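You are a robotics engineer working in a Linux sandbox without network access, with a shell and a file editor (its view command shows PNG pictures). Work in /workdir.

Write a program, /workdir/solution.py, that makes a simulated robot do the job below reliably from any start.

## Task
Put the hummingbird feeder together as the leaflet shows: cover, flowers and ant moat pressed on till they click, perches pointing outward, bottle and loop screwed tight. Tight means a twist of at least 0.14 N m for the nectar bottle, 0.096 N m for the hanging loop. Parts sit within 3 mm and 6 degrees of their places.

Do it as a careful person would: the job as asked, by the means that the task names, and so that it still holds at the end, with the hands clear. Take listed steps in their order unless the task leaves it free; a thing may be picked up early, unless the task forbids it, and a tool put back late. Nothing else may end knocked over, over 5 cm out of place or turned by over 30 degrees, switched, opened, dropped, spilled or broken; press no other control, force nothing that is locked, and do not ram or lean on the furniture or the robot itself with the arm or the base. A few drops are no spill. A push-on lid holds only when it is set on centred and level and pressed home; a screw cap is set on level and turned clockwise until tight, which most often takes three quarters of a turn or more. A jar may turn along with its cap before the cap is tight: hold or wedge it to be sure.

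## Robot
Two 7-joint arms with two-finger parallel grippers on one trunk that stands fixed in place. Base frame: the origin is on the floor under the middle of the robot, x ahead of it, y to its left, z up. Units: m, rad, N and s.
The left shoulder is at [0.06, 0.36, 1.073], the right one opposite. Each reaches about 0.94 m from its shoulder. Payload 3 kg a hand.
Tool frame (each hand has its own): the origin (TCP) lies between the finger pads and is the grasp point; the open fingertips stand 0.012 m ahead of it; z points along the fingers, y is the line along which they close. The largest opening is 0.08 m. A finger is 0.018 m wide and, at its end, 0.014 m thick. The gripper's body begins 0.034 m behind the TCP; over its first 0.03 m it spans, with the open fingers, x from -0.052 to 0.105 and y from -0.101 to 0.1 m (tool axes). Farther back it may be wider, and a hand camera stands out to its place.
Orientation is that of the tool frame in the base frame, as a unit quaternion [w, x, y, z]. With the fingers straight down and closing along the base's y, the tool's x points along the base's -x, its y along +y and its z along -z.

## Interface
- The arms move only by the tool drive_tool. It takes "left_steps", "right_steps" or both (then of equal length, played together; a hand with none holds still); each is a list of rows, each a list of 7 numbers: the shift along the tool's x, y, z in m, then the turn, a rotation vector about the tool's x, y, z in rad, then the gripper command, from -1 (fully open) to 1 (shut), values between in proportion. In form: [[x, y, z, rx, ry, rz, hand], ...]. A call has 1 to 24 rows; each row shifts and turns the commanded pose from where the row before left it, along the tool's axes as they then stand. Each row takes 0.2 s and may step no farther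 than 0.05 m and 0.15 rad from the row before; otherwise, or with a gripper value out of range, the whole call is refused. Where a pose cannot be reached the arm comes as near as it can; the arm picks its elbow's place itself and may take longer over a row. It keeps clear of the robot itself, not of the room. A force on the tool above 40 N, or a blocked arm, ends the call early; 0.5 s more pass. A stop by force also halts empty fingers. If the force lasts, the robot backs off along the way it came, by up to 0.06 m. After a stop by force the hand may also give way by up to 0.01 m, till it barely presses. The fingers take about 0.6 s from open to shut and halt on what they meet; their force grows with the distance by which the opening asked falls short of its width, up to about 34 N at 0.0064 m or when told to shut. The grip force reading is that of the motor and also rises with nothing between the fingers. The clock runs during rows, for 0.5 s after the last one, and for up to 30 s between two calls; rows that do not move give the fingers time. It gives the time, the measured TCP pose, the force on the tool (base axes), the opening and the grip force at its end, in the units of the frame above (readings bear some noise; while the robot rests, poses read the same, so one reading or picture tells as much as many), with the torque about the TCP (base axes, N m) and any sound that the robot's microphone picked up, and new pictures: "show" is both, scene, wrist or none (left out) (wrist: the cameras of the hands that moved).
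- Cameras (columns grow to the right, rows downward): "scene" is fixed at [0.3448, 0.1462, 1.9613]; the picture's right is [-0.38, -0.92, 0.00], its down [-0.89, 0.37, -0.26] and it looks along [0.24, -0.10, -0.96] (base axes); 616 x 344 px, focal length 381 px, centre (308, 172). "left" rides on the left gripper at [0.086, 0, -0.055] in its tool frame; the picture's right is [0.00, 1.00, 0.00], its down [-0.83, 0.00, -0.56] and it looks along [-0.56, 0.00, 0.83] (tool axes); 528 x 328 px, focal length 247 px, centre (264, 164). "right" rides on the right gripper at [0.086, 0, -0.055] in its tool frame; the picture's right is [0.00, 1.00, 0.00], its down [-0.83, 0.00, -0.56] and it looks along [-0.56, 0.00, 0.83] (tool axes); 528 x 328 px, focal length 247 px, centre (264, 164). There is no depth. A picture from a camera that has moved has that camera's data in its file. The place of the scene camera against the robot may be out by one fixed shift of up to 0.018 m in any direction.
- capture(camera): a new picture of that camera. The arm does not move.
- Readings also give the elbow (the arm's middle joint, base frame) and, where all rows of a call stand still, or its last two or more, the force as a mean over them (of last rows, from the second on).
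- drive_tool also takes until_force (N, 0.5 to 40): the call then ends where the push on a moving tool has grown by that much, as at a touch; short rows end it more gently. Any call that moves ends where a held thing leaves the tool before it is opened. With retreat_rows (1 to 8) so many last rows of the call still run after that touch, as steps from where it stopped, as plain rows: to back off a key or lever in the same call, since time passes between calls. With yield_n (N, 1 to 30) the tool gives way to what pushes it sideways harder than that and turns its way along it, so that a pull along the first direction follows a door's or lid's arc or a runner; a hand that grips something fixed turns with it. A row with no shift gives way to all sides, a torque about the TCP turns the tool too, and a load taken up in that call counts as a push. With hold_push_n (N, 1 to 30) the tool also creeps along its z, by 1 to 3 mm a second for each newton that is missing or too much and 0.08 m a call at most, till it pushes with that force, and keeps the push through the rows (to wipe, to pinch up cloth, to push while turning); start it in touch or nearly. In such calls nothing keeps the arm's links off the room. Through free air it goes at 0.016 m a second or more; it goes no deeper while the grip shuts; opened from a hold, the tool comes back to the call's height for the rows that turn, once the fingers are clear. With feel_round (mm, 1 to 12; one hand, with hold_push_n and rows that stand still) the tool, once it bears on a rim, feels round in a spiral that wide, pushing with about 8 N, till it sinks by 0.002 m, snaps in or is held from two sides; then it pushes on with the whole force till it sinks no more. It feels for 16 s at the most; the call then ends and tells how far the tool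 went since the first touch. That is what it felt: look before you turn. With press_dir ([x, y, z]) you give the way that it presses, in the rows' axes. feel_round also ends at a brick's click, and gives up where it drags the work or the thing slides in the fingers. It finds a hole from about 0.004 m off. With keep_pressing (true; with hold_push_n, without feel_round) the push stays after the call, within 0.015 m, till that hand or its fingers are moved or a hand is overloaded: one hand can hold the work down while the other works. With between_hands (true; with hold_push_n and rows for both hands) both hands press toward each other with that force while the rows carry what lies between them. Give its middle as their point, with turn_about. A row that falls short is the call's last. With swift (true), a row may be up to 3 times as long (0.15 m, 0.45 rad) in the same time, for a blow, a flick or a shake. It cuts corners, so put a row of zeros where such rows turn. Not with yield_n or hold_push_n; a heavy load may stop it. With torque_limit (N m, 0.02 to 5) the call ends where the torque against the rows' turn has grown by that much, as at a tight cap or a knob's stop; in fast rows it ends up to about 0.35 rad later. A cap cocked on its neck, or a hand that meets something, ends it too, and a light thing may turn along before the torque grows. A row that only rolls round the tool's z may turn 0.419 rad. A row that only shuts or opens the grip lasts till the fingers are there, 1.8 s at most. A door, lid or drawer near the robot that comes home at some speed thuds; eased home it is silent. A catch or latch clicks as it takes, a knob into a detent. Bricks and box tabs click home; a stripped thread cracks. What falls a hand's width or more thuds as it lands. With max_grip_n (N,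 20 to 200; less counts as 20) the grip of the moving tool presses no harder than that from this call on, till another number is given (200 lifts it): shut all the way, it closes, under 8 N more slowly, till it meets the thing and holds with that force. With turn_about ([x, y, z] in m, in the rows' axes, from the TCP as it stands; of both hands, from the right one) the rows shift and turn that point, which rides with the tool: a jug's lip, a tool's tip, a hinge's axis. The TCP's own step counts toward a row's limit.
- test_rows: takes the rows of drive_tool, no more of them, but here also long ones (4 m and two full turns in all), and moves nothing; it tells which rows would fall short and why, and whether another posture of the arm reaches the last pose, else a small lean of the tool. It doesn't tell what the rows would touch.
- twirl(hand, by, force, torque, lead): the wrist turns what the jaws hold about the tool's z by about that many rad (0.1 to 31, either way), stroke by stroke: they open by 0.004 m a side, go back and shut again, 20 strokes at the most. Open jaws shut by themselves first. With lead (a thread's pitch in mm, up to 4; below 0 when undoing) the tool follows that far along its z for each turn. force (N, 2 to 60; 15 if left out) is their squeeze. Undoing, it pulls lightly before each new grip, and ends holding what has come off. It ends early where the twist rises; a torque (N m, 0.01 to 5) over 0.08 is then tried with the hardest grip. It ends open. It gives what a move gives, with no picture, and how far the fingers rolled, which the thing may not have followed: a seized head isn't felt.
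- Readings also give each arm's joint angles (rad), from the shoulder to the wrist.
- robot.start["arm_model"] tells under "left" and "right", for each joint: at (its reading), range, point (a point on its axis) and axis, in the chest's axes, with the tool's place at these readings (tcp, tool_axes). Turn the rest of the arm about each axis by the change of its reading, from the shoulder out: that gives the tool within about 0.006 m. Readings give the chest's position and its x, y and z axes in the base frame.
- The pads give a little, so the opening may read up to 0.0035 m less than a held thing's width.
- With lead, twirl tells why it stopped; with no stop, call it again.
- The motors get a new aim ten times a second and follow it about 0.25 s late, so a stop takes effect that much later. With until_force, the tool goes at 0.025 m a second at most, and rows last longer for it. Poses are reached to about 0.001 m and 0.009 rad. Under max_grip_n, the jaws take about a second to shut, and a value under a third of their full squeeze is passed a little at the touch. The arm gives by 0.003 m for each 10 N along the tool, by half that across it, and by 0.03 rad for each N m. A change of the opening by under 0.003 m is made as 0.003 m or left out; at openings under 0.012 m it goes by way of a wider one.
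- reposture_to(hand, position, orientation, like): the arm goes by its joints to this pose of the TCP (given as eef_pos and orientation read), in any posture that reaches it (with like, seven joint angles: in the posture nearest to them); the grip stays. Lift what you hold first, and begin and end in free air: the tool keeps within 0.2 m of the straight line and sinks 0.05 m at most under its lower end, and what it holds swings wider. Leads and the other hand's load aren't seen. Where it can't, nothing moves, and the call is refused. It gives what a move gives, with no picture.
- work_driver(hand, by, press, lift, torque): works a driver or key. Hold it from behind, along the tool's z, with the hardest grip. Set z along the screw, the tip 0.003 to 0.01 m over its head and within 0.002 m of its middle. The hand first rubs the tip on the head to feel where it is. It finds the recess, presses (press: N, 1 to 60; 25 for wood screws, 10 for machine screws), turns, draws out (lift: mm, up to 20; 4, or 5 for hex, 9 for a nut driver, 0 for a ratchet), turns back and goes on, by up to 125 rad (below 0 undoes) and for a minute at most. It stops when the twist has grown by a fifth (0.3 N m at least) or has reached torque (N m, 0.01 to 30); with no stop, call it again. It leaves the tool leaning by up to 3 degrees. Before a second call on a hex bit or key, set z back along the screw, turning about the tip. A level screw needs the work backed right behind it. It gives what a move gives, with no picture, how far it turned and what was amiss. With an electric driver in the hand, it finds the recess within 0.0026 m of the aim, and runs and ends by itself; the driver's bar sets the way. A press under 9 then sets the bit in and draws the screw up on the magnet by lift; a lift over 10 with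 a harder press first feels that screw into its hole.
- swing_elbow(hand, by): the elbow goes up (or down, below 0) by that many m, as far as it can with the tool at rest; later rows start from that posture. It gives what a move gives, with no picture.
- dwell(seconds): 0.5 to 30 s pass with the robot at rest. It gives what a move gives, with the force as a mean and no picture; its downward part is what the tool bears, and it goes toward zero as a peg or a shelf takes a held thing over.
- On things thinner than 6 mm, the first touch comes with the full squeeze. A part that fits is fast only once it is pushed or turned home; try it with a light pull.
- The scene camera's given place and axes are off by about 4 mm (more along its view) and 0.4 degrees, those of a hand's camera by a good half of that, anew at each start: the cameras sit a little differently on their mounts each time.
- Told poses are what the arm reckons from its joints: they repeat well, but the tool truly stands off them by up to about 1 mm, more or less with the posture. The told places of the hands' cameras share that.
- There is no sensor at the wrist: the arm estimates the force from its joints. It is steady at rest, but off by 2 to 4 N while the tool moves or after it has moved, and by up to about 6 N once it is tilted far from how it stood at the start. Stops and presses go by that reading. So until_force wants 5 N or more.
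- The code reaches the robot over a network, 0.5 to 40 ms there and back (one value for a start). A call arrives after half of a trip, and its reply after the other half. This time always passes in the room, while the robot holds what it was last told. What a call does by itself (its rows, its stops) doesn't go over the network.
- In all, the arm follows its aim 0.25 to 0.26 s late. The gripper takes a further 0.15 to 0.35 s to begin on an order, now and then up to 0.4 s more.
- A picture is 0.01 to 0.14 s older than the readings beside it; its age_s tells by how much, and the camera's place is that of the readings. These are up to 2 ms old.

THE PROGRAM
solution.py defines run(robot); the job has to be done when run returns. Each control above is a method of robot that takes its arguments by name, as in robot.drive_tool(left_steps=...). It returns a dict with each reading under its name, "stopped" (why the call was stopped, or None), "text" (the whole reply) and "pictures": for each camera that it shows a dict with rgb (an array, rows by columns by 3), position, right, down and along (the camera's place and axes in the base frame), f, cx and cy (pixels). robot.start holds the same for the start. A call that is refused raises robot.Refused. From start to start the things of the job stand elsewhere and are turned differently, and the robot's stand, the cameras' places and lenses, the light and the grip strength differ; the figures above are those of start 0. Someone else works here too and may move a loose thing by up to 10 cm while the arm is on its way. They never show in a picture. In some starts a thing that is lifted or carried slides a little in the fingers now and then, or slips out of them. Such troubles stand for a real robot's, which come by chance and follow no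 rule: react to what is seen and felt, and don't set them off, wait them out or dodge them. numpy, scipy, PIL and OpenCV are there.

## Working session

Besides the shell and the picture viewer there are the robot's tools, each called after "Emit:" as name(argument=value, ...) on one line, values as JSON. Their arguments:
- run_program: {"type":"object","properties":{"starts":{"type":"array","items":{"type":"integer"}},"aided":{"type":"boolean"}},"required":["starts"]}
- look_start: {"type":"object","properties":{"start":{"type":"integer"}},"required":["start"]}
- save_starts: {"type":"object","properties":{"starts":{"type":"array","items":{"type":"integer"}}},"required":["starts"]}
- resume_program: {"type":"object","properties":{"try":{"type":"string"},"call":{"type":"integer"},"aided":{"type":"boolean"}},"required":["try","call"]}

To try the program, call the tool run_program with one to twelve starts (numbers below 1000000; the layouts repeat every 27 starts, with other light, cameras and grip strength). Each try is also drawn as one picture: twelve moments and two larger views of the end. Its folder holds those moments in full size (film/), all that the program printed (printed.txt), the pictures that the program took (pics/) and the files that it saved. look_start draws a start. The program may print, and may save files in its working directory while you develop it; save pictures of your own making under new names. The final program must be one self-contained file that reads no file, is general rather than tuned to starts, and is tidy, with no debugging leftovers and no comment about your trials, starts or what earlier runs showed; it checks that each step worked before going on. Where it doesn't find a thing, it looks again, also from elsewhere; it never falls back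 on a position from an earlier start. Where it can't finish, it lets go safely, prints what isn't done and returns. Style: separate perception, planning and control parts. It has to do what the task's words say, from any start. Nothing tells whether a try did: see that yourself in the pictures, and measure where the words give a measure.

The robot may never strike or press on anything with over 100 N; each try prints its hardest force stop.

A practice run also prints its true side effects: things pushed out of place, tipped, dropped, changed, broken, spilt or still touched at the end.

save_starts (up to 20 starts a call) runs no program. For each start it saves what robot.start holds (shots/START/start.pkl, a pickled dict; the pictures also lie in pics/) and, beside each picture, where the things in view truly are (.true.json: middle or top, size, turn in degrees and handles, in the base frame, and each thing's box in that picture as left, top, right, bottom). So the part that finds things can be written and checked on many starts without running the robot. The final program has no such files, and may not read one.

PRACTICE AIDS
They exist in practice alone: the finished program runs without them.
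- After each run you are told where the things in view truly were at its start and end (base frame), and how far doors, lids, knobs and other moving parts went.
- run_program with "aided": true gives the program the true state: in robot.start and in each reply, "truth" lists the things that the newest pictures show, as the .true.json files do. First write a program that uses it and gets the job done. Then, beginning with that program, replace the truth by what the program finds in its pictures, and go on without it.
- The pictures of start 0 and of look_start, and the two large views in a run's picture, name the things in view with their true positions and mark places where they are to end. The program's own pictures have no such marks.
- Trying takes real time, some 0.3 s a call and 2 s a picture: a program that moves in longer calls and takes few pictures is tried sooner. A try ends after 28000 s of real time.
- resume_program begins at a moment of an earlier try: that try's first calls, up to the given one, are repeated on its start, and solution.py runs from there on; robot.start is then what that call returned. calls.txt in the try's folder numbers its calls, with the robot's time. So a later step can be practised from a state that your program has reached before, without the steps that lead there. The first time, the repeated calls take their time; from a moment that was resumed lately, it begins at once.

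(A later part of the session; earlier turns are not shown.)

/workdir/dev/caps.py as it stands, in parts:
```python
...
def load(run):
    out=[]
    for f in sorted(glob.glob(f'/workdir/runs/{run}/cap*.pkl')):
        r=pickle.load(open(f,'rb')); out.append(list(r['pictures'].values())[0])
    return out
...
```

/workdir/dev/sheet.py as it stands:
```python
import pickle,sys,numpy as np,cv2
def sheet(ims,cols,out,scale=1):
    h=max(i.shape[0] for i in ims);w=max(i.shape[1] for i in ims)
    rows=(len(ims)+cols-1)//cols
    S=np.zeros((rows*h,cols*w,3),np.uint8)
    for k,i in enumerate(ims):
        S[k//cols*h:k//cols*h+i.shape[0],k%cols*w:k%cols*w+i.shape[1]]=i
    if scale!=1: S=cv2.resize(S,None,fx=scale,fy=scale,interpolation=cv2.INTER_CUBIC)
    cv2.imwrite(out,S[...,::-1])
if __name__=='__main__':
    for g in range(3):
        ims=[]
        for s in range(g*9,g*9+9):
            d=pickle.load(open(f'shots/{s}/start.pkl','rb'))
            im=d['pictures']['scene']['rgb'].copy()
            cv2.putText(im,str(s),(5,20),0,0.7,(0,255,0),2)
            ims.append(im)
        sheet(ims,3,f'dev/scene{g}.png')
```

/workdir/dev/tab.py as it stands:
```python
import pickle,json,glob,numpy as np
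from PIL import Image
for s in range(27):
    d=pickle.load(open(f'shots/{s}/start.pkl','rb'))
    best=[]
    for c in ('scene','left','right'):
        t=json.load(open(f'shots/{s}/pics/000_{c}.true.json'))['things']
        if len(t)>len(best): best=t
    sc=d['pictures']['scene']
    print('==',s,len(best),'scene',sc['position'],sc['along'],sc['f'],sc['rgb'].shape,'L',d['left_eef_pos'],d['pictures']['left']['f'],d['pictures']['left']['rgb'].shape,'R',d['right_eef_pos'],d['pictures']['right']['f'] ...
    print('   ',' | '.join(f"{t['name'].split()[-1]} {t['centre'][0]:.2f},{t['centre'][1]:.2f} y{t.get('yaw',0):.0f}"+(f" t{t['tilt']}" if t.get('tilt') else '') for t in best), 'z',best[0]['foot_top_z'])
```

```bash
cd /workdir && cat dev/lib1.py && python dev/tab.py | head -60 && python - <<'E'
import pickle
s=pickle.load(open('shots/0/start.pkl','rb'))
print(s.keys()); print(s['arm_model'])
E
```

```text
import numpy as np, pickle, math
from scipy.spatial.transform import Rotation as Rot
DOWN=np.array([[-1.,0,0],[0,1,0],[0,0,-1]])
def rv(v): return Rot.from_rotvec(v).as_matrix()
def lg(R): return Rot.from_matrix(R).as_rotvec()
def Rz(a): return rv([0,0,np.radians(a)])
def Ry(a): return rv([0,np.radians(a),0])
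def Rx(a): return rv([np.radians(a),0,0])
def q2m(q): return Rot.from_quat([q[1],q[2],q[3],q[0]]).as_matrix()
def pol(r,a): return np.array([r*np.cos(np.radians(a)),r*np.sin(np.radians(a)),0])
def yawR(a,tilt=0): return Rz(a+180)@Ry(tilt)@DOWN   # camera side toward azimuth a; tilt>0: camera side up
CAM=np.array([0.086,0,-0.055]); ALONG=np.array([-0.562,0,0.827]); Z=0.885
UP=np.array([0,0,1.])
class Arm:
    n=0
    def __init__(s,robot,h):
        s.r=robot; s.h=h; s.last=robot.start; s.cp,s.cR=s.pose(); w=s.last[h+'_width']
        s.g=1 if s.last[h+'_gripper_force']>10 else max(-1,1-2*w/0.08)
    def pose(s): return np.array(s.last[s.h+'_eef_pos']),q2m(s.last[s.h+'_orientation'])
    def say(s,tag):
        r=s.last;h=s.h
        extra=[l[:150] for l in r['text'].split('\n') if not l.startswith(('clock','left_','right_','chest','left joints','right joints'))]
        print(f"{tag} t={r['clock']} p={r[h+'_eef_pos']} F={r[h+'_wrist_force']} T={r[h+'_ft_torque']} w={r[h+'_width']} g={r[h+'_gripper_force']} {extra}")
    def truth(s,*names,near=None):
        out=[]
        for name in names:
            T=[t for t in s.last.get('truth',[]) if name in t['name']]
            if near is not None: T=sorted(T,key=lambda t:np.linalg.norm(np.array(t['centre'][:2])-near[:2]))[:1]
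            out+=[(name,t['centre'],t['yaw'],t['tilt']) for t in T]
        print('     ',out)
    def drive(s,rows,**k):
        for i in range(0,len(rows),24):
            c=rows[i:i+24]
            s.last=s.r.drive_tool(**{s.h+'_steps':c},**k)
            if s.last['stopped'] or any(a in k for a in('hold_push_n','yield_n','turn_about')):
                s.cp,s.cR=s.pose()
                if s.last['stopped']: return True
            else:
                for r in c: s.cp=s.cp+s.cR@r[:3]; s.cR=s.cR@rv(r[3:6])
        return False
    def line(s,p1,R1,step=0.03,turn=0.14,**k):
        v=lg(s.cR.T@R1); d=p1-s.cp
        n=max(1,math.ceil(np.linalg.norm(d)/step),math.ceil(np.linalg.norm(v)/turn)); rows=[];R=s.cR
        for i in range(n): rows.append([*map(float,R.T@d/n),*map(float,v/n),float(s.g)]); R=R@rv(v/n)
        return s.drive(rows,**k)
    def go(s,p,R=None,n=0):
        p=np.array(p,float); R=s.cR if R is None else R
        if s.line(p,R): s.say('STOP'); return
        for i in range(n):
            pp,RR=s.pose()
            if np.linalg.norm(pp-p)>0.004 or (np.linalg.norm(pp-p)<0.0003 and np.linalg.norm(lg(RR.T@R))<0.004): break
            s.line(s.cp+p-pp,R@RR.T@s.cR)
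        pp,RR=s.pose()
        if np.linalg.norm(pp-p)>0.002 or np.linalg.norm(lg(RR.T@R))>0.02: print('  go err',np.round((pp-p)*1000,1),np.round(np.degrees(lg(RR@R.T)),1),s.last[s.h+'_joint angles'])
    def up(s,d): s.go(s.pose()[0]+[0,0,d])
    def hand(s,w,**k):
        s.g=1-2*w/0.08; s.drive([[0,0,0,0,0,0,s.g]],**k); s.say('hand')
    def push(s,d,F,step=0.0015):
        st=s.line(s.cp-UP*d,s.cR,step,until_force=F); s.say(f'push{F}'); return st
    def snap(s,c=None):
        r=s.r.capture(camera=c or s.h); Arm.n+=1; r['state']={k:v for k,v in s.last.items() if k!='pictures'}
        pickle.dump(r,open(f'cap{Arm.n:03d}.pkl','wb'))
    def look(s,t,R,d): s.go(np.array(t)-R@(CAM+ALONG*d),R); s.snap()
== 0 15 scene [0.3448 0.1462 1.9613] [ 0.2432 -0.1002 -0.9648] 380.9 (344, 616, 3) L [0.4944, 0.1723, 1.168] 246.8 (328, 528, 3) R [0.5271, -0.3204, 1.1389] 246.8
    base 0.68,-0.23 y-169 | perch 0.60,0.11 y-64 | perch 0.71,0.21 y-162 | perch 0.60,0.33 y-11 | perch 0.61,0.39 y5 | cover 0.64,-0.03 y94 | flower 0.82,-0.10 y127 | flower 0.65,0.22 y-151 | flower 0.71,0.40 y16 | flower 0.67,0.31 y73 | bottle 0.89,-0.26 y-78 t90 | moat 0.87,-0.39 y114 | loop 0.72,-0.36 y-82 t106 | leaflet 0.87,0.21 y-90 | drawer 0.71,-0.24 y0 z [0.885, 0.911]
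== 1 15 scene [0.2591 0.7186 1.5094] [ 0.3662 -0.7293 -0.5779] 472.6 (344, 616, 3) L [0.5104, 0.1421, 1.2158] 246.8 (328, 528, 3) R [0.6317, -0.2875, 1.1418] 246.8
    base 0.70,-0.23 y-90 | perch 0.57,-0.24 y-18 | perch 0.65,0.34 y131 | perch 0.57,0.11 y-112 | perch 0.63,0.17 y3 | cover 0.57,-0.02 y53 | flower 0.69,0.29 y-80 | flower 0.57,0.17 y-71 | flower 0.53,0.26 y42 | flower 0.62,0.24 y-175 | bottle 0.84,-0.38 y-109 t90 | moat 0.84,-0.24 y-53 | loop 0.68,-0.39 y-174 t106 | drawer 0.66,-0.29 y0 | leaflet 0.82,0.16 y-90 z [0.885, 0.911]
== 2 16 scene [0.2056 0.7937 1.2561] [ 0.4963 -0.8156 -0.2974] 469.0 (344, 616, 3) L [0.5343, 0.3076, 1.1248] 246.8 (328, 528, 3) R [0.5202, -0.1382, 1.1275] 246.8
    base 0.68,-0.26 y173 | perch 0.66,-0.12 y-172 | perch 0.59,0.22 y-69 | perch 0.61,0.39 y-110 | perch 0.68,0.17 y-57 | cover 0.67,0.03 y-64 | flower 0.72,0.37 y63 | flower 0.74,-0.10 y135 | flower 0.72,0.27 y50 | flower 0.65,0.32 y1 | bottle 0.84,-0.33 y-104 t90 | moat 0.94,-0.22 y96 | loop 0.81,-0.16 y-164 t106 | leaflet 0.87,0.20 y-90 | drawer 0.71,0.20 y0 | drawer 0.71,-0.24 y0 z [0.885, 0.911]
== 3 13 scene [0.106  0.7336 1.8041] [ 0.4754 -0.6243 -0.6198] 472.6 (344, 616, 3) L [0.4779, 0.0804, 1.2152] 246.8 (328, 528, 3) R [0.4437, -0.2982, 1.1818] 246.8
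    base 0.88,-0.29 y146 | perch 0.60,-0.31 y-78 | perch 0.71,0.06 y136 | perch 0.74,0.18 y179 | perch 0.64,0.20 y126 | cover 0.67,-0.14 y87 | flower 0.69,-0.01 y-34 | flower 0.62,-0.02 y168 | flower 0.66,0.12 y19 | flower 0.65,0.26 y-79 | bottle 0.82,-0.49 y-95 t90 | moat 0.67,-0.36 y-149 | loop 0.69,-0.51 y145 t106 z [0.885, 0.911]
== 4 14 scene [ 0.2814 -0.6332  1.5204] [ 0.4828  0.6699 -0.564 ] 472.6 (344, 616, 3) L [0.5948, 0.2741, 1.2194] 246.8 (328, 528, 3) R [0.6304, -0.2655, 1.2026] 246.8
    base 0.95,-0.18 y-153 | perch 0.76,0.23 y-46 | perch 0.77,0.42 y102 | perch 0.75,0.36 y-11 | perch 0.66,0.43 y-70 | cover 0.71,0.07 y-64 | flower 0.65,0.20 y130 | flower 0.70,0.19 y-121 | flower 0.67,0.28 y170 | flower 0.66,0.32 y88 | bottle 0.84,-0.37 y170 t90 | moat 0.71,-0.13 y-5 | loop 0.80,-0.12 y-90 t106 | leaflet 0.92,0.26 y-90 z [0.885, 0.911]
== 5 13 scene [0.1564 1.0821 2.1997] [ 0.3193 -0.6452 -0.6941] 472.6 (344, 616, 3) L [0.5033, 0.2469, 1.2137] 246.8 (328, 528, 3) R [0.6317, -0.289, 1.2209] 246.8
    base 0.77,-0.27 y-49 | perch 0.78,0.06 y7 | perch 0.66,0.24 y-93 | perch 0.75,0.21 y-78 | perch 0.76,0.33 y158 | cover 0.73,-0.06 y-101 | flower 0.70,0.30 y-24 | flower 0.73,0.04 y-104 | flower 0.67,0.08 y-34 | flower 0.65,0.16 y-88 | bottle 0.89,-0.46 y153 t90 | moat 0.73,-0.46 y40 | loop 0.94,-0.26 y-83 t106 z [0.885, 0.911]
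== 6 15 scene [-0.057  -0.7446  1.2915] [ 0.7006  0.6583 -0.2753] 472.6 (344, 616, 3) L [0.5339, 0.1861, 1.1393] 246.8 (328, 528, 3) R [0.4985, -0.248, 1.2109] 246.8
    base 0.71,-0.24 y-169 | perch 0.87,-0.14 y43 | perch 0.69,0.24 y-173 | perch 0.62,0.25 y-89 | perch 0.66,0.07 y-127 | cover 0.62,-0.04 y86 | flower 0.54,0.36 y-7 | flower 0.68,0.13 y107 | flower 0.64,0.34 y-158 | flower 0.54,0.15 y86 | bottle 0.81,-0.39 y-8 t90 | moat 0.71,-0.48 y44 | loop 0.57,-0.27 y-45 t106 | leaflet 0.82,0.16 y-90 | drawer 0.66,0.15 y0 z [0.885, 0.911]
== 7 16 scene [0.1737 0.6157 1.6641] [ 0.5099 -0.5491 -0.6622] 427.9 (344, 616, 3) L [0.5928, 0.1951, 1.1774] 246.8 (328, 528, 3) R [0.5831, -0.3367, 1.1399] 246.8
    base 0.65,-0.28 y-110 | perch 0.67,0.04 y75 | perch 0.67,0.20 y-106 | perch 0.62,0.31 y110 | perch 0.64,0.39 y134 | cover 0.62,-0.08 y-108 | flower 0.62,0.10 y-89 | flower 0.56,0.10 y-69 | flower 0.56,0.24 y45 | flower 0.56,0.31 y35 | bottle 0.83,-0.17 y-130 t90 | moat 0.87,-0.39 y60 | loop 0.80,-0.26 y-171 t106 | leaflet 0.82,0.21 y-90 | drawer 0.66,-0.24 y0 | drawer 0.66,0.20 y0 z [0.885, 0.911]
== 8 16 scene [0.2614 0.7289 1.6131] [ 0.3098 -0.6618 -0.6827] 433.7 (344, 616, 3) L [0.5921, 0.2114, 1.1562] 246.8 (328, 528, 3) R [0.5634, -0.1757, 1.1304] 246.8
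    base 0.73,-0.16 y-96 | perch 0.60,0.15 y-79 | perch 0.59,0.24 y-167 | perch 0.60,0.33 y84 | perch 0.57,0.40 y-111 | cover 0.58,0.02 y81 | flower 0.54,0.13 y5 | flower 0.51,0.18 y60 | flower 0.50,0.33 y-79 | flower 0.63,0.40 y84 | bottle 0.84,-0.41 y-124 t90 | moat 0.49,-0.10 y154 | loop 0.54,-0.40 y88 t106 | leaflet 0.77,0.21 y-90 | drawer 0.61,-0.24 y0 | drawer 0.61,0.20 y0 z [0.885, 0.911]
== 9 14 scene [-0.1173 -1.0328  1.4349] [ 0.6022  0.7251 -0.334 ] 472.6 (344, 616, 3) L [0.5032, 0.2712, 1.2206] 246.8 (328, 528, 3) R [0.5444, -0.1581, 1.2244] 246.8
    base 0.65,-0.17 y3 | perch 0.67,0.14 y3 | perch 0.84,-0.15 y-176 | perch 0.67,0.27 y178 | perch 0.68,0.35 y129 | cover 0.61,0.02 y172 | flower 0.65,0.20 y-73 | flower 0.56,0.13 y-54 | flower 0.61,0.31 y159 | flower 0.55,0.29 y41 | bottle 0.63,-0.44 y21 t90 | moat 0.86,-0.37 y25 | loop 0.79,-0.29 y64 t106 | leaflet 0.82,0.16 y-90 z [0.885, 0.911]
== 10 15 scene [ 0.0808 -0.7314  1.2886] [ 0.6696  0.6756 -0.3086] 472.6 (344, 616, 3) L [0.569, 0.245, 1.1305] 246.8 (328, 528, 3) R [0.5513, -0.324, 1.2096] 246.8
    base 0.83,-0.27 y141 | perch 0.86,-0.09 y-57 | perch 0.72,0.20 y-54 | perch 0.77,-0.11 y-25 | perch 0.60,0.13 y-106 | cover 0.62,-0.04 y112 | flower 0.66,0.17 y180 | flower 0.71,0.26 y-1 | flower 0.70,0.32 y162 | flower 0.71,0.37 y-164 | bottle 0.64,-0.42 y-73 t90 | moat 0.85,-0.45 y151 | loop 0.67,-0.21 y174 t106 | leaflet 0.87,0.16 y-90 | drawer 0.71,0.15 y0 z [0.885, 0.911]
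== 11 15 scene [0.419  0.1197 1.9197] [ 0.2517 -0.0583 -0.966 ] 410.2 (344, 616, 3) L [0.5171, 0.141, 1.1296] 246.8 (328, 528, 3) R [0.5827, -0.2759, 1.183] 246.8
    base 0.74,-0.27 y-160 | perch 0.74,0.11 y177 | perch 0.74,0.17 y-176 | perch 0.68,0.15 y-167 | perch 0.71,0.25 y-78 | cover 0.72,-0.04 y-72 | flower 0.79,0.12 y17 | flower 0.78,0.30 y-81 | flower 0.64,0.26 y55 | flower 0.69,0.34 y-22 | bottle 0.96,-0.18 y-109 t90 | moat 0.84,-0.43 y81 | loop 0.91,-0.33 y13 t106 | leaflet 0.92,0.16 y-90 | drawer 0.76,0.15 y0 z [0.885, 0.911]
== 12 16 scene [-0.0764 -0.7188  1.3743] [ 0.6917  0.6164 -0.3762] 472.6 (344, 616, 3) L [0.6274, 0.2168, 1.145] 246.8 (328, 528, 3) R [0.5091, -0.2934, 1.1718] 246.8
    base 0.66,-0.29 y91 | perch 0.64,0.09 y-99 | perch 0.81,-0.24 y159 | perch 0.62,0.19 y-93 | perch 0.62,0.31 y-30 | cover 0.55,-0.02 y87 | flower 0.55,0.10 y-107 | flower 0.54,0.16 y-60 | flower 0.60,0.24 y-170 | flower 0.55,0.24 y121 | bottle 0.77,-0.46 y144 t90 | moat 0.62,-0.46 y-24 | loop 0.52,-0.23 y-32 t106 | leaflet 0.77,0.16 y-90 | drawer 0.61,0.15 y0 | drawer 0.61,-0.29 y0 z [0.885, 0.911]
== 13 15 scene [ 0.0213 -0.7678  1.4303] [ 0.6788  0.6088 -0.4106] 472.6 (344, 616, 3) L [0.5252, 0.0864, 1.1457] 246.8 (328, 528, 3) R [0.5221, -0.2736, 1.1873] 246.8
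    base 0.84,-0.33 y171 | perch 0.64,0.14 y-105 | perch 0.69,0.11 y-176 | perch 0.66,0.26 y23 | perch 0.70,0.17 y-3 | cover 0.64,-0.21 y-148 | flower 0.67,0.02 y-88 | flower 0.83,-0.21 y-83 | flower 0.65,-0.04 y5 | flower 0.60,0.08 y44 | bottle 0.93,-0.50 y-142 t90 | moat 0.67,-0.37 y88 | loop 0.79,-0.51 y-110 t106 | leaflet 0.87,0.06 y-90 | drawer 0.71,0.05 y0 z [0.885, 0.911]
== 14 15 scene [0.0929 0.9556 1.7031] [ 0.4066 -0.6929 -0.5954] 472.6 (344, 616, 3) L [0.4717, 0.2331, 1.1829] 246.8 (328, 528, 3) R [0.5739, -0.2593, 1.1253] 246.8
    base 0.70,-0.18 y1 | perch 0.63,0.40 y8 | perch 0.66,0.15 y-80 | perch 0.61,0.22 y75 | perch 0.66,0.29 y-127 | cover 0.58,0.01 y29 | flower 0.55,0.16 y-107 | flower 0.60,0.28 y-163 | flower 0.54,0.28 y5 | flower 0.56,0.37 y98 | bottle 0.85,-0.19 y-115 t90 | moat 0.71,-0.33 y-84 | loop 0.61,-0.37 y-169 t102 | drawer 0.66,-0.24 y0 | leaflet 0.82,0.21 y-90 z [0.885, 0.911]
== 15 14 scene [0.109  0.5608 1.5101] [ 0.5943 -0.5158 -0.617 ] 472.6 (344, 616, 3) L [0.5548, 0.2061, 1.1988] 246.8 (328, 528, 3) R [0.5301, -0.1826, 1.2074] 246.8
    base 0.80,-0.24 y-110 | perch 0.73,0.04 y-159 | perch 0.69,0.19 y18 | perch 0.63,0.25 y171 | perch 0.67,0.31 y66 | cover 0.61,-0.03 y84 | flower 0.65,0.08 y-131 | flower 0.74,0.15 y-96 | flower 0.59,0.12 y97 | flower 0.60,0.33 y-46 | bottle 0.75,-0.44 y-74 t90 | moat 0.62,-0.35 y37 | loop 0.61,-0.18 y136 t106 | leaflet 0.87,0.16 y-90 z [0.885, 0.911]
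== 16 15 scene [-0.0765  0.8631  2.2546] [ 0.4253 -0.529  -0.7344] 472.6 (344, 616, 3) L [0.5137, 0.1735, 1.1636] 246.8 (328, 528, 3) R [0.5291, -0.3737, 1.1536] 246.8
    base 0.75,-0.28 y-90 | perch 0.76,-0.16 y-59 | perch 0.73,0.19 y157 | perch 0.60,0.17 y-90 | perch 0.71,0.25 y73 | cover 0.62,-0.06 y25 | flower 0.65,0.11 y-131 | flower 0.59,0.09 y-104 | flower 0.60,0.32 y158 | flower 0.59,0.26 y-157 | bottle 0.81,-0.48 y86 t90 | moat 0.89,-0.34 y-75 | loop 0.60,-0.52 y-131 t102 | leaflet 0.87,0.11 y-90 | drawer 0.71,-0.34 y0 z [0.885, 0.911]
== 17 13 scene [0.4724 0.6362 1.5634] [ 0.2133 -0.7327 -0.6462] 329.6 (344, 616, 3) L [0.4926, 0.186, 1.2084] 246.8 (328, 528, 3) R [0.5526, -0.3, 1.1631] 246.8
    base 0.73,-0.37 y-106 | perch 0.67,-0.21 y-94 | perch 0.71,0.14 y-57 | perch 0.66,0.26 y-6 | perch 0.65,0.32 y-4 | cover 0.72,-0.07 y-65 | flower 0.65,0.08 y-101 | flower 0.69,0.20 y-62 | flower 0.76,0.25 y49 | flower 0.79,0.05 y-43 | bottle 0.78,-0.55 y-100 t90 | moat 0.66,-0.53 y111 | loop 0.94,-0.18 y16 t102 z [0.885, 0.911]
== 18 15 scene [-0.0966 -0.7472  1.3268] [ 0.7404  0.5908 -0.3207] 472.6 (344, 616, 3) L [0.6546, 0.1394, 1.1912] 246.8 (328, 528, 3) R [0.5326, -0.3924, 1.1941] 246.8
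    base 0.70,-0.28 y3 | perch 0.74,-0.10 y-105 | perch 0.60,0.12 y-7 | perch 0.52,0.10 y107 | perch 0.60,0.32 y-67 | cover 0.57,-0.03 y-70 | flower 0.57,-0.25 y79 | flower 0.52,0.17 y-92 | flower 0.51,0.28 y-67 | flower 0.51,0.35 y169 | bottle 0.80,-0.45 y-56 t90 | moat 0.55,-0.39 y-96 | loop 0.64,-0.45 y164 t106 | leaflet 0.77,0.16 y-90 | drawer 0.61,0.15 y0 z [0.885, 0.911]
== 19 15 scene [-0.1587 -1.051   1.6994] [ 0.6097  0.5954 -0.5232] 472.6 (344, 616, 3) L [0.482, 0.055, 1.1868] 246.8 (328, 528, 3) R [0.5653, -0.4052, 1.1996] 246.8
    base 0.56,-0.36 y-28 | perch 0.62,-0.05 y168 | perch 0.58,0.06 y155 | perch 0.56,0.16 y36 | perch 0.62,0.19 y-86 | cover 0.58,-0.15 y85 | flower 0.51,-0.02 y-65 | flower 0.52,0.09 y-177 | flower 0.57,0.27 y-130 | flower 0.62,0.11 y-174 | bottle 0.81,-0.39 y-46 t90 | moat 0.78,-0.56 y35 | loop 0.76,-0.28 y100 t106 | leaflet 0.77,0.06 y-90 | drawer 0.61,-0.39 y0 z [0.885, 0.911]
== 20 16 scene [-0.057  -1.0957  1.3936] [ 0.6049  0.7358 -0.3045] 472.6 (344, 616, 3) L [0.5601, 0.0955, 1.1402] 246.8 (328, 528, 3) R [0.5623, -0.3566, 1.1679] 246.8
    base 0.84,-0.37 y95 | perch 0.61,-0.02 y-137 | perch 0.71,-0.27 y-148 | perch 0.71,0.12 y163 | perch 0.60,0.18 y-163 | cover 0.63,-0.15 y-163 | flower 0.69,0.19 y80 | flower 0.68,-0.03 y-101 | flower 0.60,0.11 y17 | flower 0.74,0.21 y-162 | bottle 0.67,-0.47 y28 t90 | moat 0.81,-0.54 y-8 | loop 0.70,-0.38 y99 t106 | leaflet 0.87,0.06 y-90 | drawer 0.71,0.05 y0 | drawer 0.71,-0.39 y0 z [0.885, 0.911]
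== 21 15 scene [ 0.2573 -0.1837  1.9715] [ 0.3761  0.1651 -0.9118] 472.6 (344, 616, 3) L [0.5983, 0.2577, 1.1668] 246.8 (328, 528, 3) R [0.4499, -0.2592, 1.1914] 246.8
    base 0.65,-0.28 y74 | perch 0.68,0.12 y-114 | perch 0.64,0.19 y165 | perch 0.62,0.25 y178 | perch 0.59,0.35 y91 | cover 0.60,-0.00 y-79 | flower 0.58,0.12 y4 | flower 0.58,0.18 y-71 | flower 0.68,0.30 y49 | flower 0.55,0.29 y27 | bottle 0.86,-0.44 y137 t90 | moat 0.73,-0.47 y119 | loop 0.79,-0.32 y-132 t106 | leaflet 0.82,0.16 y-90 | drawer 0.66,0.15 y0 z [0.885, 0.911]
== 22 16 scene [0.1978 0.6213 1.6286] [ 0.4415 -0.4806 -0.7577] 467.8 (344, 616, 3) L [0.5782, 0.3166, 1.1915] 246.8 (328, 528, 3) R [0.5179, -0.2115, 1.1478] 246.8
    base 0.59,-0.17 y113 | perch 0.78,-0.06 y5 | perch 0.66,0.20 y-73 | perch 0.63,0.35 y173 | perch 0.54,0.38 y2 | cover 0.62,0.07 y-69 | flower 0.59,0.23 y-80 | flower 0.63,0.46 y-89 | flower 0.55,0.47 y152 | flower 0.64,0.28 y-127 | bottle 0.83,-0.20 y-141 t90 | moat 0.71,-0.35 y-106 | loop 0.61,-0.34 y-168 t106 | leaflet 0.82,0.24 y-91 | drawer 0.66,-0.19 y0 | drawer 0.66,0.25 y0 z [0.885, 0.911]
== 23 15 scene [0.3332 0.6858 1.5348] [ 0.2871 -0.7275 -0.6232] 406.7 (344, 616, 3) L [0.6023, 0.2725, 1.1993] 246.8 (328, 528, 3) R [0.6338, -0.2636, 1.1535] 246.8
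    base 0.80,-0.27 y134 | perch 0.80,-0.10 y71 | perch 0.64,0.15 y-168 | perch 0.54,0.31 y159 | perch 0.64,0.26 y-89 | cover 0.62,-0.05 y-67 | flower 0.67,0.10 y-69 | flower 0.58,0.08 y-65 | flower 0.56,0.19 y-15 | flower 0.66,0.35 y-36 | bottle 0.62,-0.42 y103 t90 | moat 0.76,-0.47 y143 | loop 0.59,-0.27 y-4 t106 | leaflet 0.82,0.16 y-90 | drawer 0.66,-0.29 y0 z [0.885, 0.911]
== 24 16 scene [0.174 0.613 1.568] [ 0.4755 -0.5813 -0.6603] 472.6 (344, 616, 3) L [0.5471, 0.1895, 1.1801] 246.8 (328, 528, 3) R [0.5881, -0.2855, 1.1727] 246.8
    base 0.58,-0.20 y78 | perch 0.67,0.10 y74 | perch 0.72,-0.09 y-111 | perch 0.63,0.16 y141 | perch 0.58,0.25 y-75 | cover 0.60,-0.01 y-2 | flower 0.59,0.08 y2 | flower 0.69,0.32 y-11 | flower 0.55,0.14 y163 | flower 0.61,0.34 y128 | bottle 0.73,-0.40 y160 t90 | moat 0.73,-0.26 y-50 | loop 0.56,-0.39 y-3 t106 | leaflet 0.82,0.16 y-90 | drawer 0.66,-0.29 y0 | drawer 0.66,0.15 y0 z [0.885, 0.911]
== 25 15 scene [0.309  0.7119 1.6045] [ 0.3331 -0.6395 -0.6929] 432.4 (344, 616, 3) L [0.5846, 0.2709, 1.2092] 246.8 (328, 528, 3) R [0.5316, -0.2242, 1.1283] 246.8
    base 0.83,-0.10 y-87 | perch 0.74,0.24 y-177 | perch 0.66,0.22 y75 | perch 0.63,0.31 y101 | perch 0.71,0.40 y-97 | cover 0.64,0.06 y-36 | flower 0.61,-0.10 y-75 | flower 0.60,0.21 y-158 | flower 0.65,0.37 y-167 | flower 0.64,0.43 y-26 | bottle 0.82,-0.28 y-24 t90 | moat 0.66,-0.17 y105 | loop 0.65,-0.30 y144 t106 | leaflet 0.87,0.26 y-90 | drawer 0.71,-0.19 y0 z [0.885, 0.911]
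== 26 14 scene [0.2208 0.6151 1.5191] [ 0.4765 -0.6125 -0.6307] 469.4 (344, 616, 3) L [0.5404, 0.1588, 1.2291] 246.8 (328, 528, 3) R [0.5154, -0.2097, 1.1524] 246.8
    base 0.73,-0.19 y-89 | perch 0.87,-0.11 y-100 | perch 0.63,0.16 y-160 | perch 0.74,0.20 y-168 | perch 0.66,0.24 y-110 | cover 0.67,0.05 y-96 | flower 0.70,-0.07 y-72 | flower 0.61,-0.05 y-153 | flower 0.60,0.34 y135 | flower 0.59,0.28 y167 | bottle 0.88,-0.35 y-32 t90 | moat 0.69,-0.44 y4 | loop 0.75,-0.37 y102 t106 | leaflet 0.87,0.16 y-90 z [0.885, 0.911]
dict_keys(['stopped', 'text', 'clock', 'left_eef_pos', 'left_orientation', 'left_wrist_force', 'left_ft_torque', 'left_width', 'left_gripper_force', 'left_joint angles', 'left_elbow', 'right_eef_pos', 'right_orientation', 'right_wrist_force', 'right_ft_torque', 'right_width', 'right_gripper_force', 'right_joint angles', 'right_elbow', 'chest position', 'chest axes', 'pictures', 'arm_model'])
{'left': {'at': [0.22794, -0.27925, 0.1604, 2.12005, 0.04538, 1.2987, 0.36949], 'range': [[-2.86234, 2.86234], [-1.72788, 1.72788], [-2.86234, 2.86234], [0.10472, 3.03687], [-2.86234, 2.86234], [-0.57596, 3.12414], [-3.64774, 2.07694]], 'point': [[0.06, 0.36, 0.0], [0.06, 0.36, 0.0], [-0.0249, 0.3797, 0.3038], [0.0484, 0.3492, 0.3262], [0.4126, 0.204, 0.302], [0.4126, 0.204, 0.302], [0.4945, 0.1722, 0.195]], 'axis': [[0.0, 0.0, -1.0], [0.2259, 0.9741, 0.0], [0.2686, -0.0623, -0.9612], [0.3725, 0.927, 0.044], [-0.8979, 0.348, 0.2696], [0.3615, 0.9324, 0.0003], [0.0007, -0.0006, 1.0]], 'slides': [False, False, False, False, False, False, False], 'tcp': [0.4945, 0.1723, 0.095], 'tool_axes': [[-1.0, 0.0005, 0.0007], [0.0005, 1.0, 0.0006], [-0.0007, 0.0006, -1.0]]}, 'right': {'at': [0.00873, -0.28187, 0.06894, 2.20034, 0.02025, 1.22278, 0.06789], 'range': [[-2.86234, 2.86234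], [-1.72788, 1.72788], [-2.86234, 2.86234], [0.10472, 3.03687], [-2.86234, 2.86234], [-0.57596, 3.12414], [-3.64774, 2.07694]], 'point': [[0.06, -0.36, 0.0], [0.06, -0.36, 0.0], [-0.0279, -0.3608, 0.3035], [0.0511, -0.3544, 0.3264], [0.4392, -0.3263, 0.2729], [0.4392, -0.3263, 0.2729], [0.527, -0.3204, 0.1659]], 'axis': [[0.0, 0.0, 1.0], [-0.0086, 1.0, 0.0], [-0.2781, -0.0024, 0.9606], [-0.0748, 0.997, -0.0191], [0.9378, 0.0638, -0.3412], [-0.0679, 0.9977, -0.0001], [-0.0002, -0.0001, -1.0]], 'slides': [False, False, False, False, False, False, False], 'tcp': [0.527, -0.3204, 0.0659], 'tool_axes': [[-1.0, 0.0, 0.0002], [0.0, 1.0, -0.0001], [-0.0002, -0.0001, -1.0]]}}
```

View /workdir/start0/pics/000_scene.png

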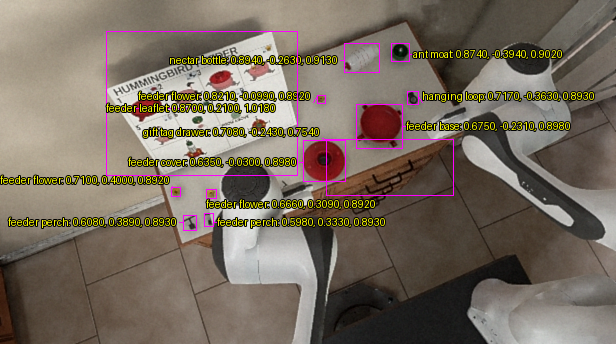

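```bash
cd /workdir && ls runs/020_start0 runs/019_start0 | head -40; cat runs/019_start0/printed.txt | cut -c1-220 | head -30; echo; cat runs/020_start0/printed.txt | cut -c1-220 | head -40; cat dev/caps.py; cat shots/4/pics/*left*.true.json | head -c 1200
```

```text
runs/019_start0:
calls.txt
cap001.pkl
film
film.png
pics
printed.txt
solution.py

runs/020_start0:
calls.txt
cap001.pkl
film
film.png
pics
printed.txt
solution.py
  go err [ 1.3  1.1 -1.9] [-0.4  0.1  0. ] [0.508, 0.429, 0.019, 1.37, -0.014, 1.344, -1.026]
  go err [ 0.9  1.3 -1.5] [-0.3  0.1  0.1] [0.335, 0.44, 0.243, 1.368, -0.11, 1.353, -2.546]
hand t=361.7 p=[0.655, -0.02, 1.0821] F=[0.6, -0.1, -1.0] T=[-0.02, 0.14, 0.06] w=0.0057 g=34.1 []
turn az -31.1 z 1.0818 Fz 12.1 Tz -0.03 w 0.0057 [('loop', 149.0), ('moat', 134.0), ('bottle', -177.0), ('cover', -55.0), ('base', 34.0)] [0.655, -0.02, 1.074] []
turn az -60.9 z 1.0817 Fz 11.2 Tz 0.01 w 0.0057 [('loop', 119.0), ('moat', 134.0), ('bottle', -177.0), ('cover', -55.0), ('base', 34.0)] [0.655, -0.02, 1.074] []
turn az -91.0 z 1.0816 Fz 10.7 Tz 0.12 w 0.0057 [('loop', 89.0), ('moat', 134.0), ('bottle', -177.0), ('cover', -55.0), ('base', 34.0)] [0.655, -0.02, 1.074] []
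turn az -120.9 z 1.0815 Fz 11.9 Tz 0.06 w 0.0057 [('loop', 59.0), ('moat', 134.0), ('bottle', -177.0), ('cover', -55.0), ('base', 34.0)] [0.655, -0.02, 1.074] []
turn az -151.0 z 1.0815 Fz 11.3 Tz 0.03 w 0.0057 [('loop', 29.0), ('moat', 134.0), ('bottle', -177.0), ('cover', -55.0), ('base', 34.0)] [0.655, -0.02, 1.074] []
turn az 178.9 z 1.0814 Fz 10.9 Tz 0.01 w 0.0057 [('loop', -1.0), ('moat', 134.0), ('bottle', -177.0), ('cover', -55.0), ('base', 34.0)] [0.655, -0.02, 1.074] []
hand t=371.5 p=[0.6549, -0.02, 1.0814] F=[-0.4, -1.2, -1.7] T=[0.11, 0.19, -0.01] w=0.0447 g=0.1 []
hand t=382.6 p=[0.6542, -0.0199, 1.0826] F=[0.0, -1.3, -1.7] T=[0.08, 0.06, -0.04] w=0.006 g=34.0 []
turn az -31.3 z 1.0824 Fz 13.2 Tz 0.05 w 0.006 [('loop', -31.0), ('moat', 134.0), ('bottle', -176.0), ('cover', -55.0), ('base', 34.0)] [0.655, -0.02, 1.074] []
turn az -61.1 z 1.0823 Fz 11.2 Tz 0.13 w 0.006 [('loop', -61.0), ('moat', 134.0), ('bottle', -176.0), ('cover', -55.0), ('base', 34.0)] [0.655, -0.02, 1.074] []
turn az -91.1 z 1.0823 Fz 12.4 Tz -0.04 w 0.006 [('loop', -91.0), ('moat', 134.0), ('bottle', -176.0), ('cover', -55.0), ('base', 34.0)] [0.655, -0.02, 1.074] []
turn az -121.1 z 1.0822 Fz 11.1 Tz 0.03 w 0.006 [('loop', -121.0), ('moat', 134.0), ('bottle', -176.0), ('cover', -55.0), ('base', 34.0)] [0.655, -0.02, 1.073] []
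turn az -151.4 z 1.0821 Fz 11.6 Tz -0.09 w 0.006 [('loop', -151.0), ('moat', 134.0), ('bottle', -176.0), ('cover', -55.0), ('base', 34.0)] [0.654, -0.02, 1.073] []
turn az 178.9 z 1.0817 Fz 12.2 Tz 0.09 w 0.006 [('loop', 179.0), ('moat', 134.0), ('bottle', -176.0), ('cover', -55.0), ('base', 34.0)] [0.655, -0.02, 1.073] []
hand t=392.2 p=[0.6558, -0.0203, 1.0818] F=[1.1, -0.5, -0.9] T=[0.13, 0.05, 0.05] w=0.045 g=0.1 []
hand t=403.7 p=[0.6549, -0.0193, 1.083] F=[-1.5, 0.1, -1.1] T=[0.11, -0.12, -0.03] w=0.006 g=33.9 []
turn az -30.5 z 1.0829 Fz 11.7 Tz 0.01 w 0.006 [('loop', 149.0), ('moat', 133.0), ('bottle', -177.0), ('cover', -56.0), ('base', 33.0)] [0.655, -0.019, 1.073] []
turn az -60.7 z 1.0828 Fz 11.5 Tz 0.02 w 0.006 [('loop', 119.0), ('moat', 133.0), ('bottle', -177.0), ('cover', -56.0), ('base', 33.0)] [0.655, -0.019, 1.073] []
turn az -90.5 z 1.0827 Fz 11.6 Tz -0.06 w 0.006 [('loop', 90.0), ('moat', 133.0), ('bottle', -177.0), ('cover', -56.0), ('base', 33.0)] [0.655, -0.019, 1.073] []
turn az -120.8 z 1.0827 Fz 11.0 Tz 0.03 w 0.006 [('loop', 59.0), ('moat', 133.0), ('bottle', -177.0), ('cover', -56.0), ('base', 33.0)] [0.655, -0.019, 1.073] []
turn az -150.6 z 1.0826 Fz 13.2 Tz 0.03 w 0.006 [('loop', 29.0), ('moat', 133.0), ('bottle', -177.0), ('cover', -56.0), ('base', 33.0)] [0.654, -0.019, 1.073] []
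turn az 179.5 z 1.0823 Fz 12.2 Tz 0.03 w 0.006 [('loop', -1.0), ('moat', 133.0), ('bottle', -177.0), ('cover', -56.0), ('base', 33.0)] [0.654, -0.019, 1.073] []
hand t=413.5 p=[0.655, -0.0194, 1.0824] F=[0.5, -1.8, -1.1] T=[0.06, 0.07, 0.03] w=0.045 g=0.0 []
hand t=424.7 p=[0.6552, -0.0203, 1.083] F=[-0.2, -0.8, 0.6] T=[0.08, 0.02, 0.06] w=0.006 g=33.8 []
turn az -31.0 z 1.0828 Fz 9.8 Tz 0.1 w 0.006 [('loop', -31.0), ('moat', 134.0), ('bottle', -177.0), ('cover', -56.0), ('base', 34.0)] [0.654, -0.02, 1.073] []
turn az -61.1 z 1.0827 Fz 12.1 Tz 0.04 w 0.006 [('loop', -61.0), ('moat', 134.0), ('bottle', -177.0), ('cover', -56.0), ('base', 34.0)] [0.654, -0.02, 1.073] []
turn az -91.1 z 1.0826 Fz 12.1 Tz 0.0 w 0.006 [('loop', -91.0), ('moat', 134.0), ('bottle', -177.0), ('cover', -56.0), ('base', 34.0)] [0.655, -0.02, 1.073] []

hand t=467.1 p=[0.655, -0.0201, 1.0813] F=[0.2, -1.0, -1.3] T=[0.12, 0.16, -0.07] w=0.006 g=34.3 []
turn az -20.8 z 1.0812 Fz 12.1 Tz 0.06 w 0.006 [('loop', -21.0), ('moat', 131.0), ('bottle', -179.0), ('cover', -58.0), ('base', 32.0)] [0.655, -0.02, 1.072] []
turn az -41.0 z 1.0811 Fz 11.0 Tz 0.0 w 0.006 [('loop', -41.0), ('moat', 131.0), ('bottle', -179.0), ('cover', -58.0), ('base', 32.0)] [0.655, -0.02, 1.072] []
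turn az -61.1 z 1.081 Fz 12.9 Tz 0.06 w 0.006 [('loop', -61.0), ('moat', 131.0), ('bottle', -179.0), ('cover', -58.0), ('base', 32.0)] [0.655, -0.02, 1.072] []
turn az -80.8 z 1.081 Fz 11.5 Tz 0.01 w 0.006 [('loop', -81.0), ('moat', 131.0), ('bottle', -179.0), ('cover', -58.0), ('base', 32.0)] [0.655, -0.02, 1.072] []
turn az -100.6 z 1.0809 Fz 11.4 Tz 0.14 w 0.006 [('loop', -101.0), ('moat', 131.0), ('bottle', -179.0), ('cover', -58.0), ('base', 32.0)] [0.655, -0.02, 1.072] []
turn az -120.8 z 1.0807 Fz 12.1 Tz 0.05 w 0.006 [('loop', -121.0), ('moat', 131.0), ('bottle', -179.0), ('cover', -58.0), ('base', 32.0)] [0.655, -0.02, 1.071] []
turn az -141.0 z 1.0807 Fz 11.2 Tz -0.07 w 0.006 [('loop', -141.0), ('moat', 131.0), ('bottle', -179.0), ('cover', -58.0), ('base', 32.0)] [0.655, -0.02, 1.071] []
turn az -160.7 z 1.0806 Fz 13.2 Tz 0.16 w 0.006 [('loop', -161.0), ('moat', 131.0), ('bottle', -179.0), ('cover', -58.0), ('base', 32.0)] [0.655, -0.02, 1.071] []
turn az 179.2 z 1.0806 Fz 13.9 Tz 0.12 w 0.006 [('loop', 179.0), ('moat', 130.0), ('bottle', -179.0), ('cover', -58.0), ('base', 32.0)] [0.655, -0.02, 1.071] []
hand t=480.8 p=[0.6552, -0.0197, 1.0807] F=[-0.1, -0.7, 0.4] T=[-0.02, -0.04, -0.01] w=0.045 g=0.0 []
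hand t=492.8 p=[0.6544, -0.0198, 1.0814] F=[-0.8, -1.1, 0.0] T=[0.08, -0.03, 0.1] w=0.006 g=33.9 []
turn az -20.7 z 1.0814 Fz 9.8 Tz 0.1 w 0.006 [('loop', 160.0), ('moat', 114.0), ('bottle', 169.0), ('cover', -68.0), ('base', 22.0)] [0.655, -0.019, 1.071] []
turn az -40.7 z 1.0812 Fz 10.6 Tz 0.12 w 0.006 [('loop', 140.0), ('moat', 95.0), ('bottle', 155.0), ('cover', -82.0), ('base', 8.0)] [0.656, -0.02, 1.071] []
turn az -60.7 z 1.0811 Fz 14.4 Tz 0.01 w 0.006 [('loop', 120.0), ('moat', 75.0), ('bottle', 141.0), ('cover', -96.0), ('base', -6.0)] [0.655, -0.02, 1.071] []
turn az -80.7 z 1.0811 Fz 10.6 Tz 0.12 w 0.006 [('loop', 100.0), ('moat', 54.0), ('bottle', 126.0), ('cover', -111.0), ('base', -21.0)] [0.655, -0.02, 1.071] []
turn az -100.7 z 1.081 Fz 10.9 Tz 0.12 w 0.006 [('loop', 79.0), ('moat', 34.0), ('bottle', 111.0), ('cover', -126.0), ('base', -36.0)] [0.655, -0.02, 1.071] []
turn az -120.8 z 1.0809 Fz 11.0 Tz 0.2 w 0.006 [('loop', 59.0), ('moat', 14.0), ('bottle', 97.0), ('cover', -141.0), ('base', -49.0)] [0.654, -0.02, 1.071] []
turn az -140.5 z 1.0809 Fz 10.2 Tz 0.12 w 0.006 [('loop', 40.0), ('moat', -6.0), ('bottle', 82.0), ('cover', -155.0), ('base', -64.0)] [0.654, -0.02, 1.071] []
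turn az -160.7 z 1.0807 Fz 11.7 Tz 0.19 w 0.006 [('loop', 19.0), ('moat', -26.0), ('bottle', 67.0), ('cover', -170.0), ('base', -78.0)] [0.654, -0.019, 1.071] []
turn az 179.5 z 1.0807 Fz 12.1 Tz 0.06 w 0.006 [('loop', -1.0), ('moat', -46.0), ('bottle', 53.0), ('cover', 176.0), ('base', -92.0)] [0.655, -0.019, 1.071] []
hand t=506.7 p=[0.6556, -0.0196, 1.0807] F=[0.2, -0.5, -1.0] T=[-0.01, 0.12, -0.09] w=0.045 g=0.0 []
hand t=518.5 p=[0.6549, -0.0194, 1.0824] F=[0.3, -0.9, -0.5] T=[0.12, 0.14, 0.08] w=0.006 g=34.0 []
turn az -20.9 z 1.0822 Fz 11.9 Tz 0.12 w 0.006 [('loop', -19.0), ('moat', -65.0), ('bottle', 39.0), ('cover', 161.0), ('base', -107.0)] [0.655, -0.02, 1.071] []
turn az -41.0 z 1.0822 Fz 9.3 Tz 0.13 w 0.006 [('loop', -39.0), ('moat', -85.0), ('bottle', 24.0), ('cover', 147.0), ('base', -121.0)] [0.655, -0.019, 1.071] []
turn az -61.0 z 1.0821 Fz 12.2 Tz 0.15 w 0.006 [('loop', -59.0), ('moat', -105.0), ('bottle', 9.0), ('cover', 132.0), ('base', -135.0)] [0.655, -0.02, 1.071] []
turn az -81.0 z 1.082 Fz 13.1 Tz 0.14 w 0.006 [('loop', -79.0), ('moat', -125.0), ('bottle', -5.0), ('cover', 117.0), ('base', -150.0)] [0.656, -0.02, 1.071] []
turn az -101.0 z 1.0817 Fz 12.3 Tz 0.18 w 0.006 [('loop', -99.0), ('moat', -145.0), ('bottle', -21.0), ('cover', 102.0), ('base', -165.0)] [0.655, -0.02, 1.071] []
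turn az -121.1 z 1.0816 Fz 11.4 Tz 0.06 w 0.006 [('loop', -120.0), ('moat', -165.0), ('bottle', -36.0), ('cover', 87.0), ('base', -180.0)] [0.655, -0.019, 1.071] []
turn az -140.8 z 1.0815 Fz 12.2 Tz 0.14 w 0.006 [('loop', -139.0), ('moat', 175.0), ('bottle', -50.0), ('cover', 73.0), ('base', 166.0)] [0.656, -0.019, 1.071] []
turn az -160.9 z 1.0814 Fz 13.0 Tz 0.11 w 0.006 [('loop', -160.0), ('moat', 155.0), ('bottle', -64.0), ('cover', 59.0), ('base', 153.0)] [0.655, -0.02, 1.071] []
turn az 179.2 z 1.0814 Fz 10.1 Tz 0.28 w 0.006 [('loop', -180.0), ('moat', 135.0), ('bottle', -79.0), ('cover', 44.0), ('base', 138.0)] [0.656, -0.019, 1.071] []
hand t=532.5 p=[0.6558, -0.0199, 1.0815] F=[-0.4, -0.2, -1.4] T=[0.05, -0.01, 0.18] w=0.045 g=0.0 []
hand t=544.8 p=[0.6547, -0.0198, 1.0818] F=[0.2, -1.1, -0.9] T=[0.1, 0.06, 0.12] w=0.006 g=34.2 []
turn az -20.7 z 1.0816 Fz 20.0 Tz 0.16 w 0.006 [('loop', 161.0), ('moat', 116.0), ('bottle', -92.0), ('cover', 30.0), ('base', 125.0)] [0.657, -0.02, 1.071] []
turn az -40.5 z 1.0813 Fz 24.5 Tz 0.21 w 0.0063 [('loop', 141.0), ('moat', 96.0), ('bottle', -104.0), ('cover', 19.0), ('base', 115.0)] [0.656, -0.02, 1.071] []
turn az -60.4 z 1.0811 Fz 20.8 Tz 0.28 w 0.006 [('loop', 120.0), ('moat', 75.0), ('bottle', -116.0), ('cover', 7.0), ('base', 104.0)] [0.656, -0.02, 1.071] []
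turn az -80.5 z 1.0808 Fz 22.9 Tz 0.08 w 0.006 [('loop', 100.0), ('moat', 55.0), ('bottle', -127.0), ('cover', -5.0), ('base', 93.0)] [0.656, -0.02, 1.071] []
turn az -100.5 z 1.0806 Fz 20.0 Tz 0.2 w 0.006 [('loop', 80.0), ('moat', 34.0), ('bottle', -138.0), ('cover', -16.0), ('base', 83.0)] [0.655, -0.02, 1.071] []
turn az -120.7 z 1.0803 Fz 21.7 Tz 0.17 w 0.006 [('loop', 59.0), ('moat', 14.0), ('bottle', -150.0), ('cover', -27.0), ('base', 73.0)] [0.655, -0.02, 1.071] []
import sys,pickle,glob,cv2,numpy as np
sys.path.insert(0,'/workdir/dev')
from sheet import sheet
def load(run):
    out=[]
    for f in sorted(glob.glob(f'/workdir/runs/{run}/cap*.pkl')):
        r=pickle.load(open(f,'rb')); out.append(list(r['pictures'].values())[0])
    return out
def crop(p,half,scale):
    im=p['rgb']; c=im[max(0,164-half):164+half,264-half:264+half]
    return cv2.resize(c,None,fx=scale,fy=scale,interpolation=cv2.INTER_CUBIC)[::-1,::-1]
def gam(im,g=0.6): return (255*(im/255.)**g).astype(np.uint8)
{"time_s": 0.0, "things": [{"name": "feeder base", "centre": [0.947, -0.182, 0.898], "size": [0.163, 0.163, 0.026], "yaw": -153.0, "tilt": 0, "foot_top_z": [0.885, 0.911], "box": [25, 202, 95, 253]}, {"name": "feeder perch", "centre": [0.762, 0.234, 0.893], "size": [0.036, 0.036, 0.017], "yaw": -46.0, "tilt": 0, "foot_top_z": [0.885, 0.902], "box": [230, 150, 252, 170]}, {"name": "feeder perch", "centre": [0.766, 0.423, 0.893], "size": [0.036, 0.036, 0.017], "yaw": 102.0, "tilt": 0, "foot_top_z": [0.885, 0.902], "box": [335, 150, 355, 169]}, {"name": "feeder perch", "centre": [0.748, 0.356, 0.893], "size": [0.036, 0.036, 0.017], "yaw": -11.0, "tilt": 0, "foot_top_z": [0.885, 0.902], "box": [298, 142, 318, 162]}, {"name": "feeder perch", "centre": [0.659, 0.435, 0.893], "size": [0.036, 0.036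, 0.017], "yaw": -70.0, "tilt": 0, "foot_top_z": [0.885, 0.902], "box": [352, 97, 380, 118]}, {"name": "feeder cover", "centre": [0.715, 0.07, 0.898], "size": [0.126, 0.126, 0.027], "yaw": -64.0, "tilt": 0, "foot_top_z": [0.885, 0.912], "box": [108, 101, 184, 167]}, {"name": "feeder flower", "centre": [0.645, 0.195, 0.892], "size": [0.027, 0.027, 0.014], "yaw": 130.0, "tilt": 0, "foot_top_z": [0.
```

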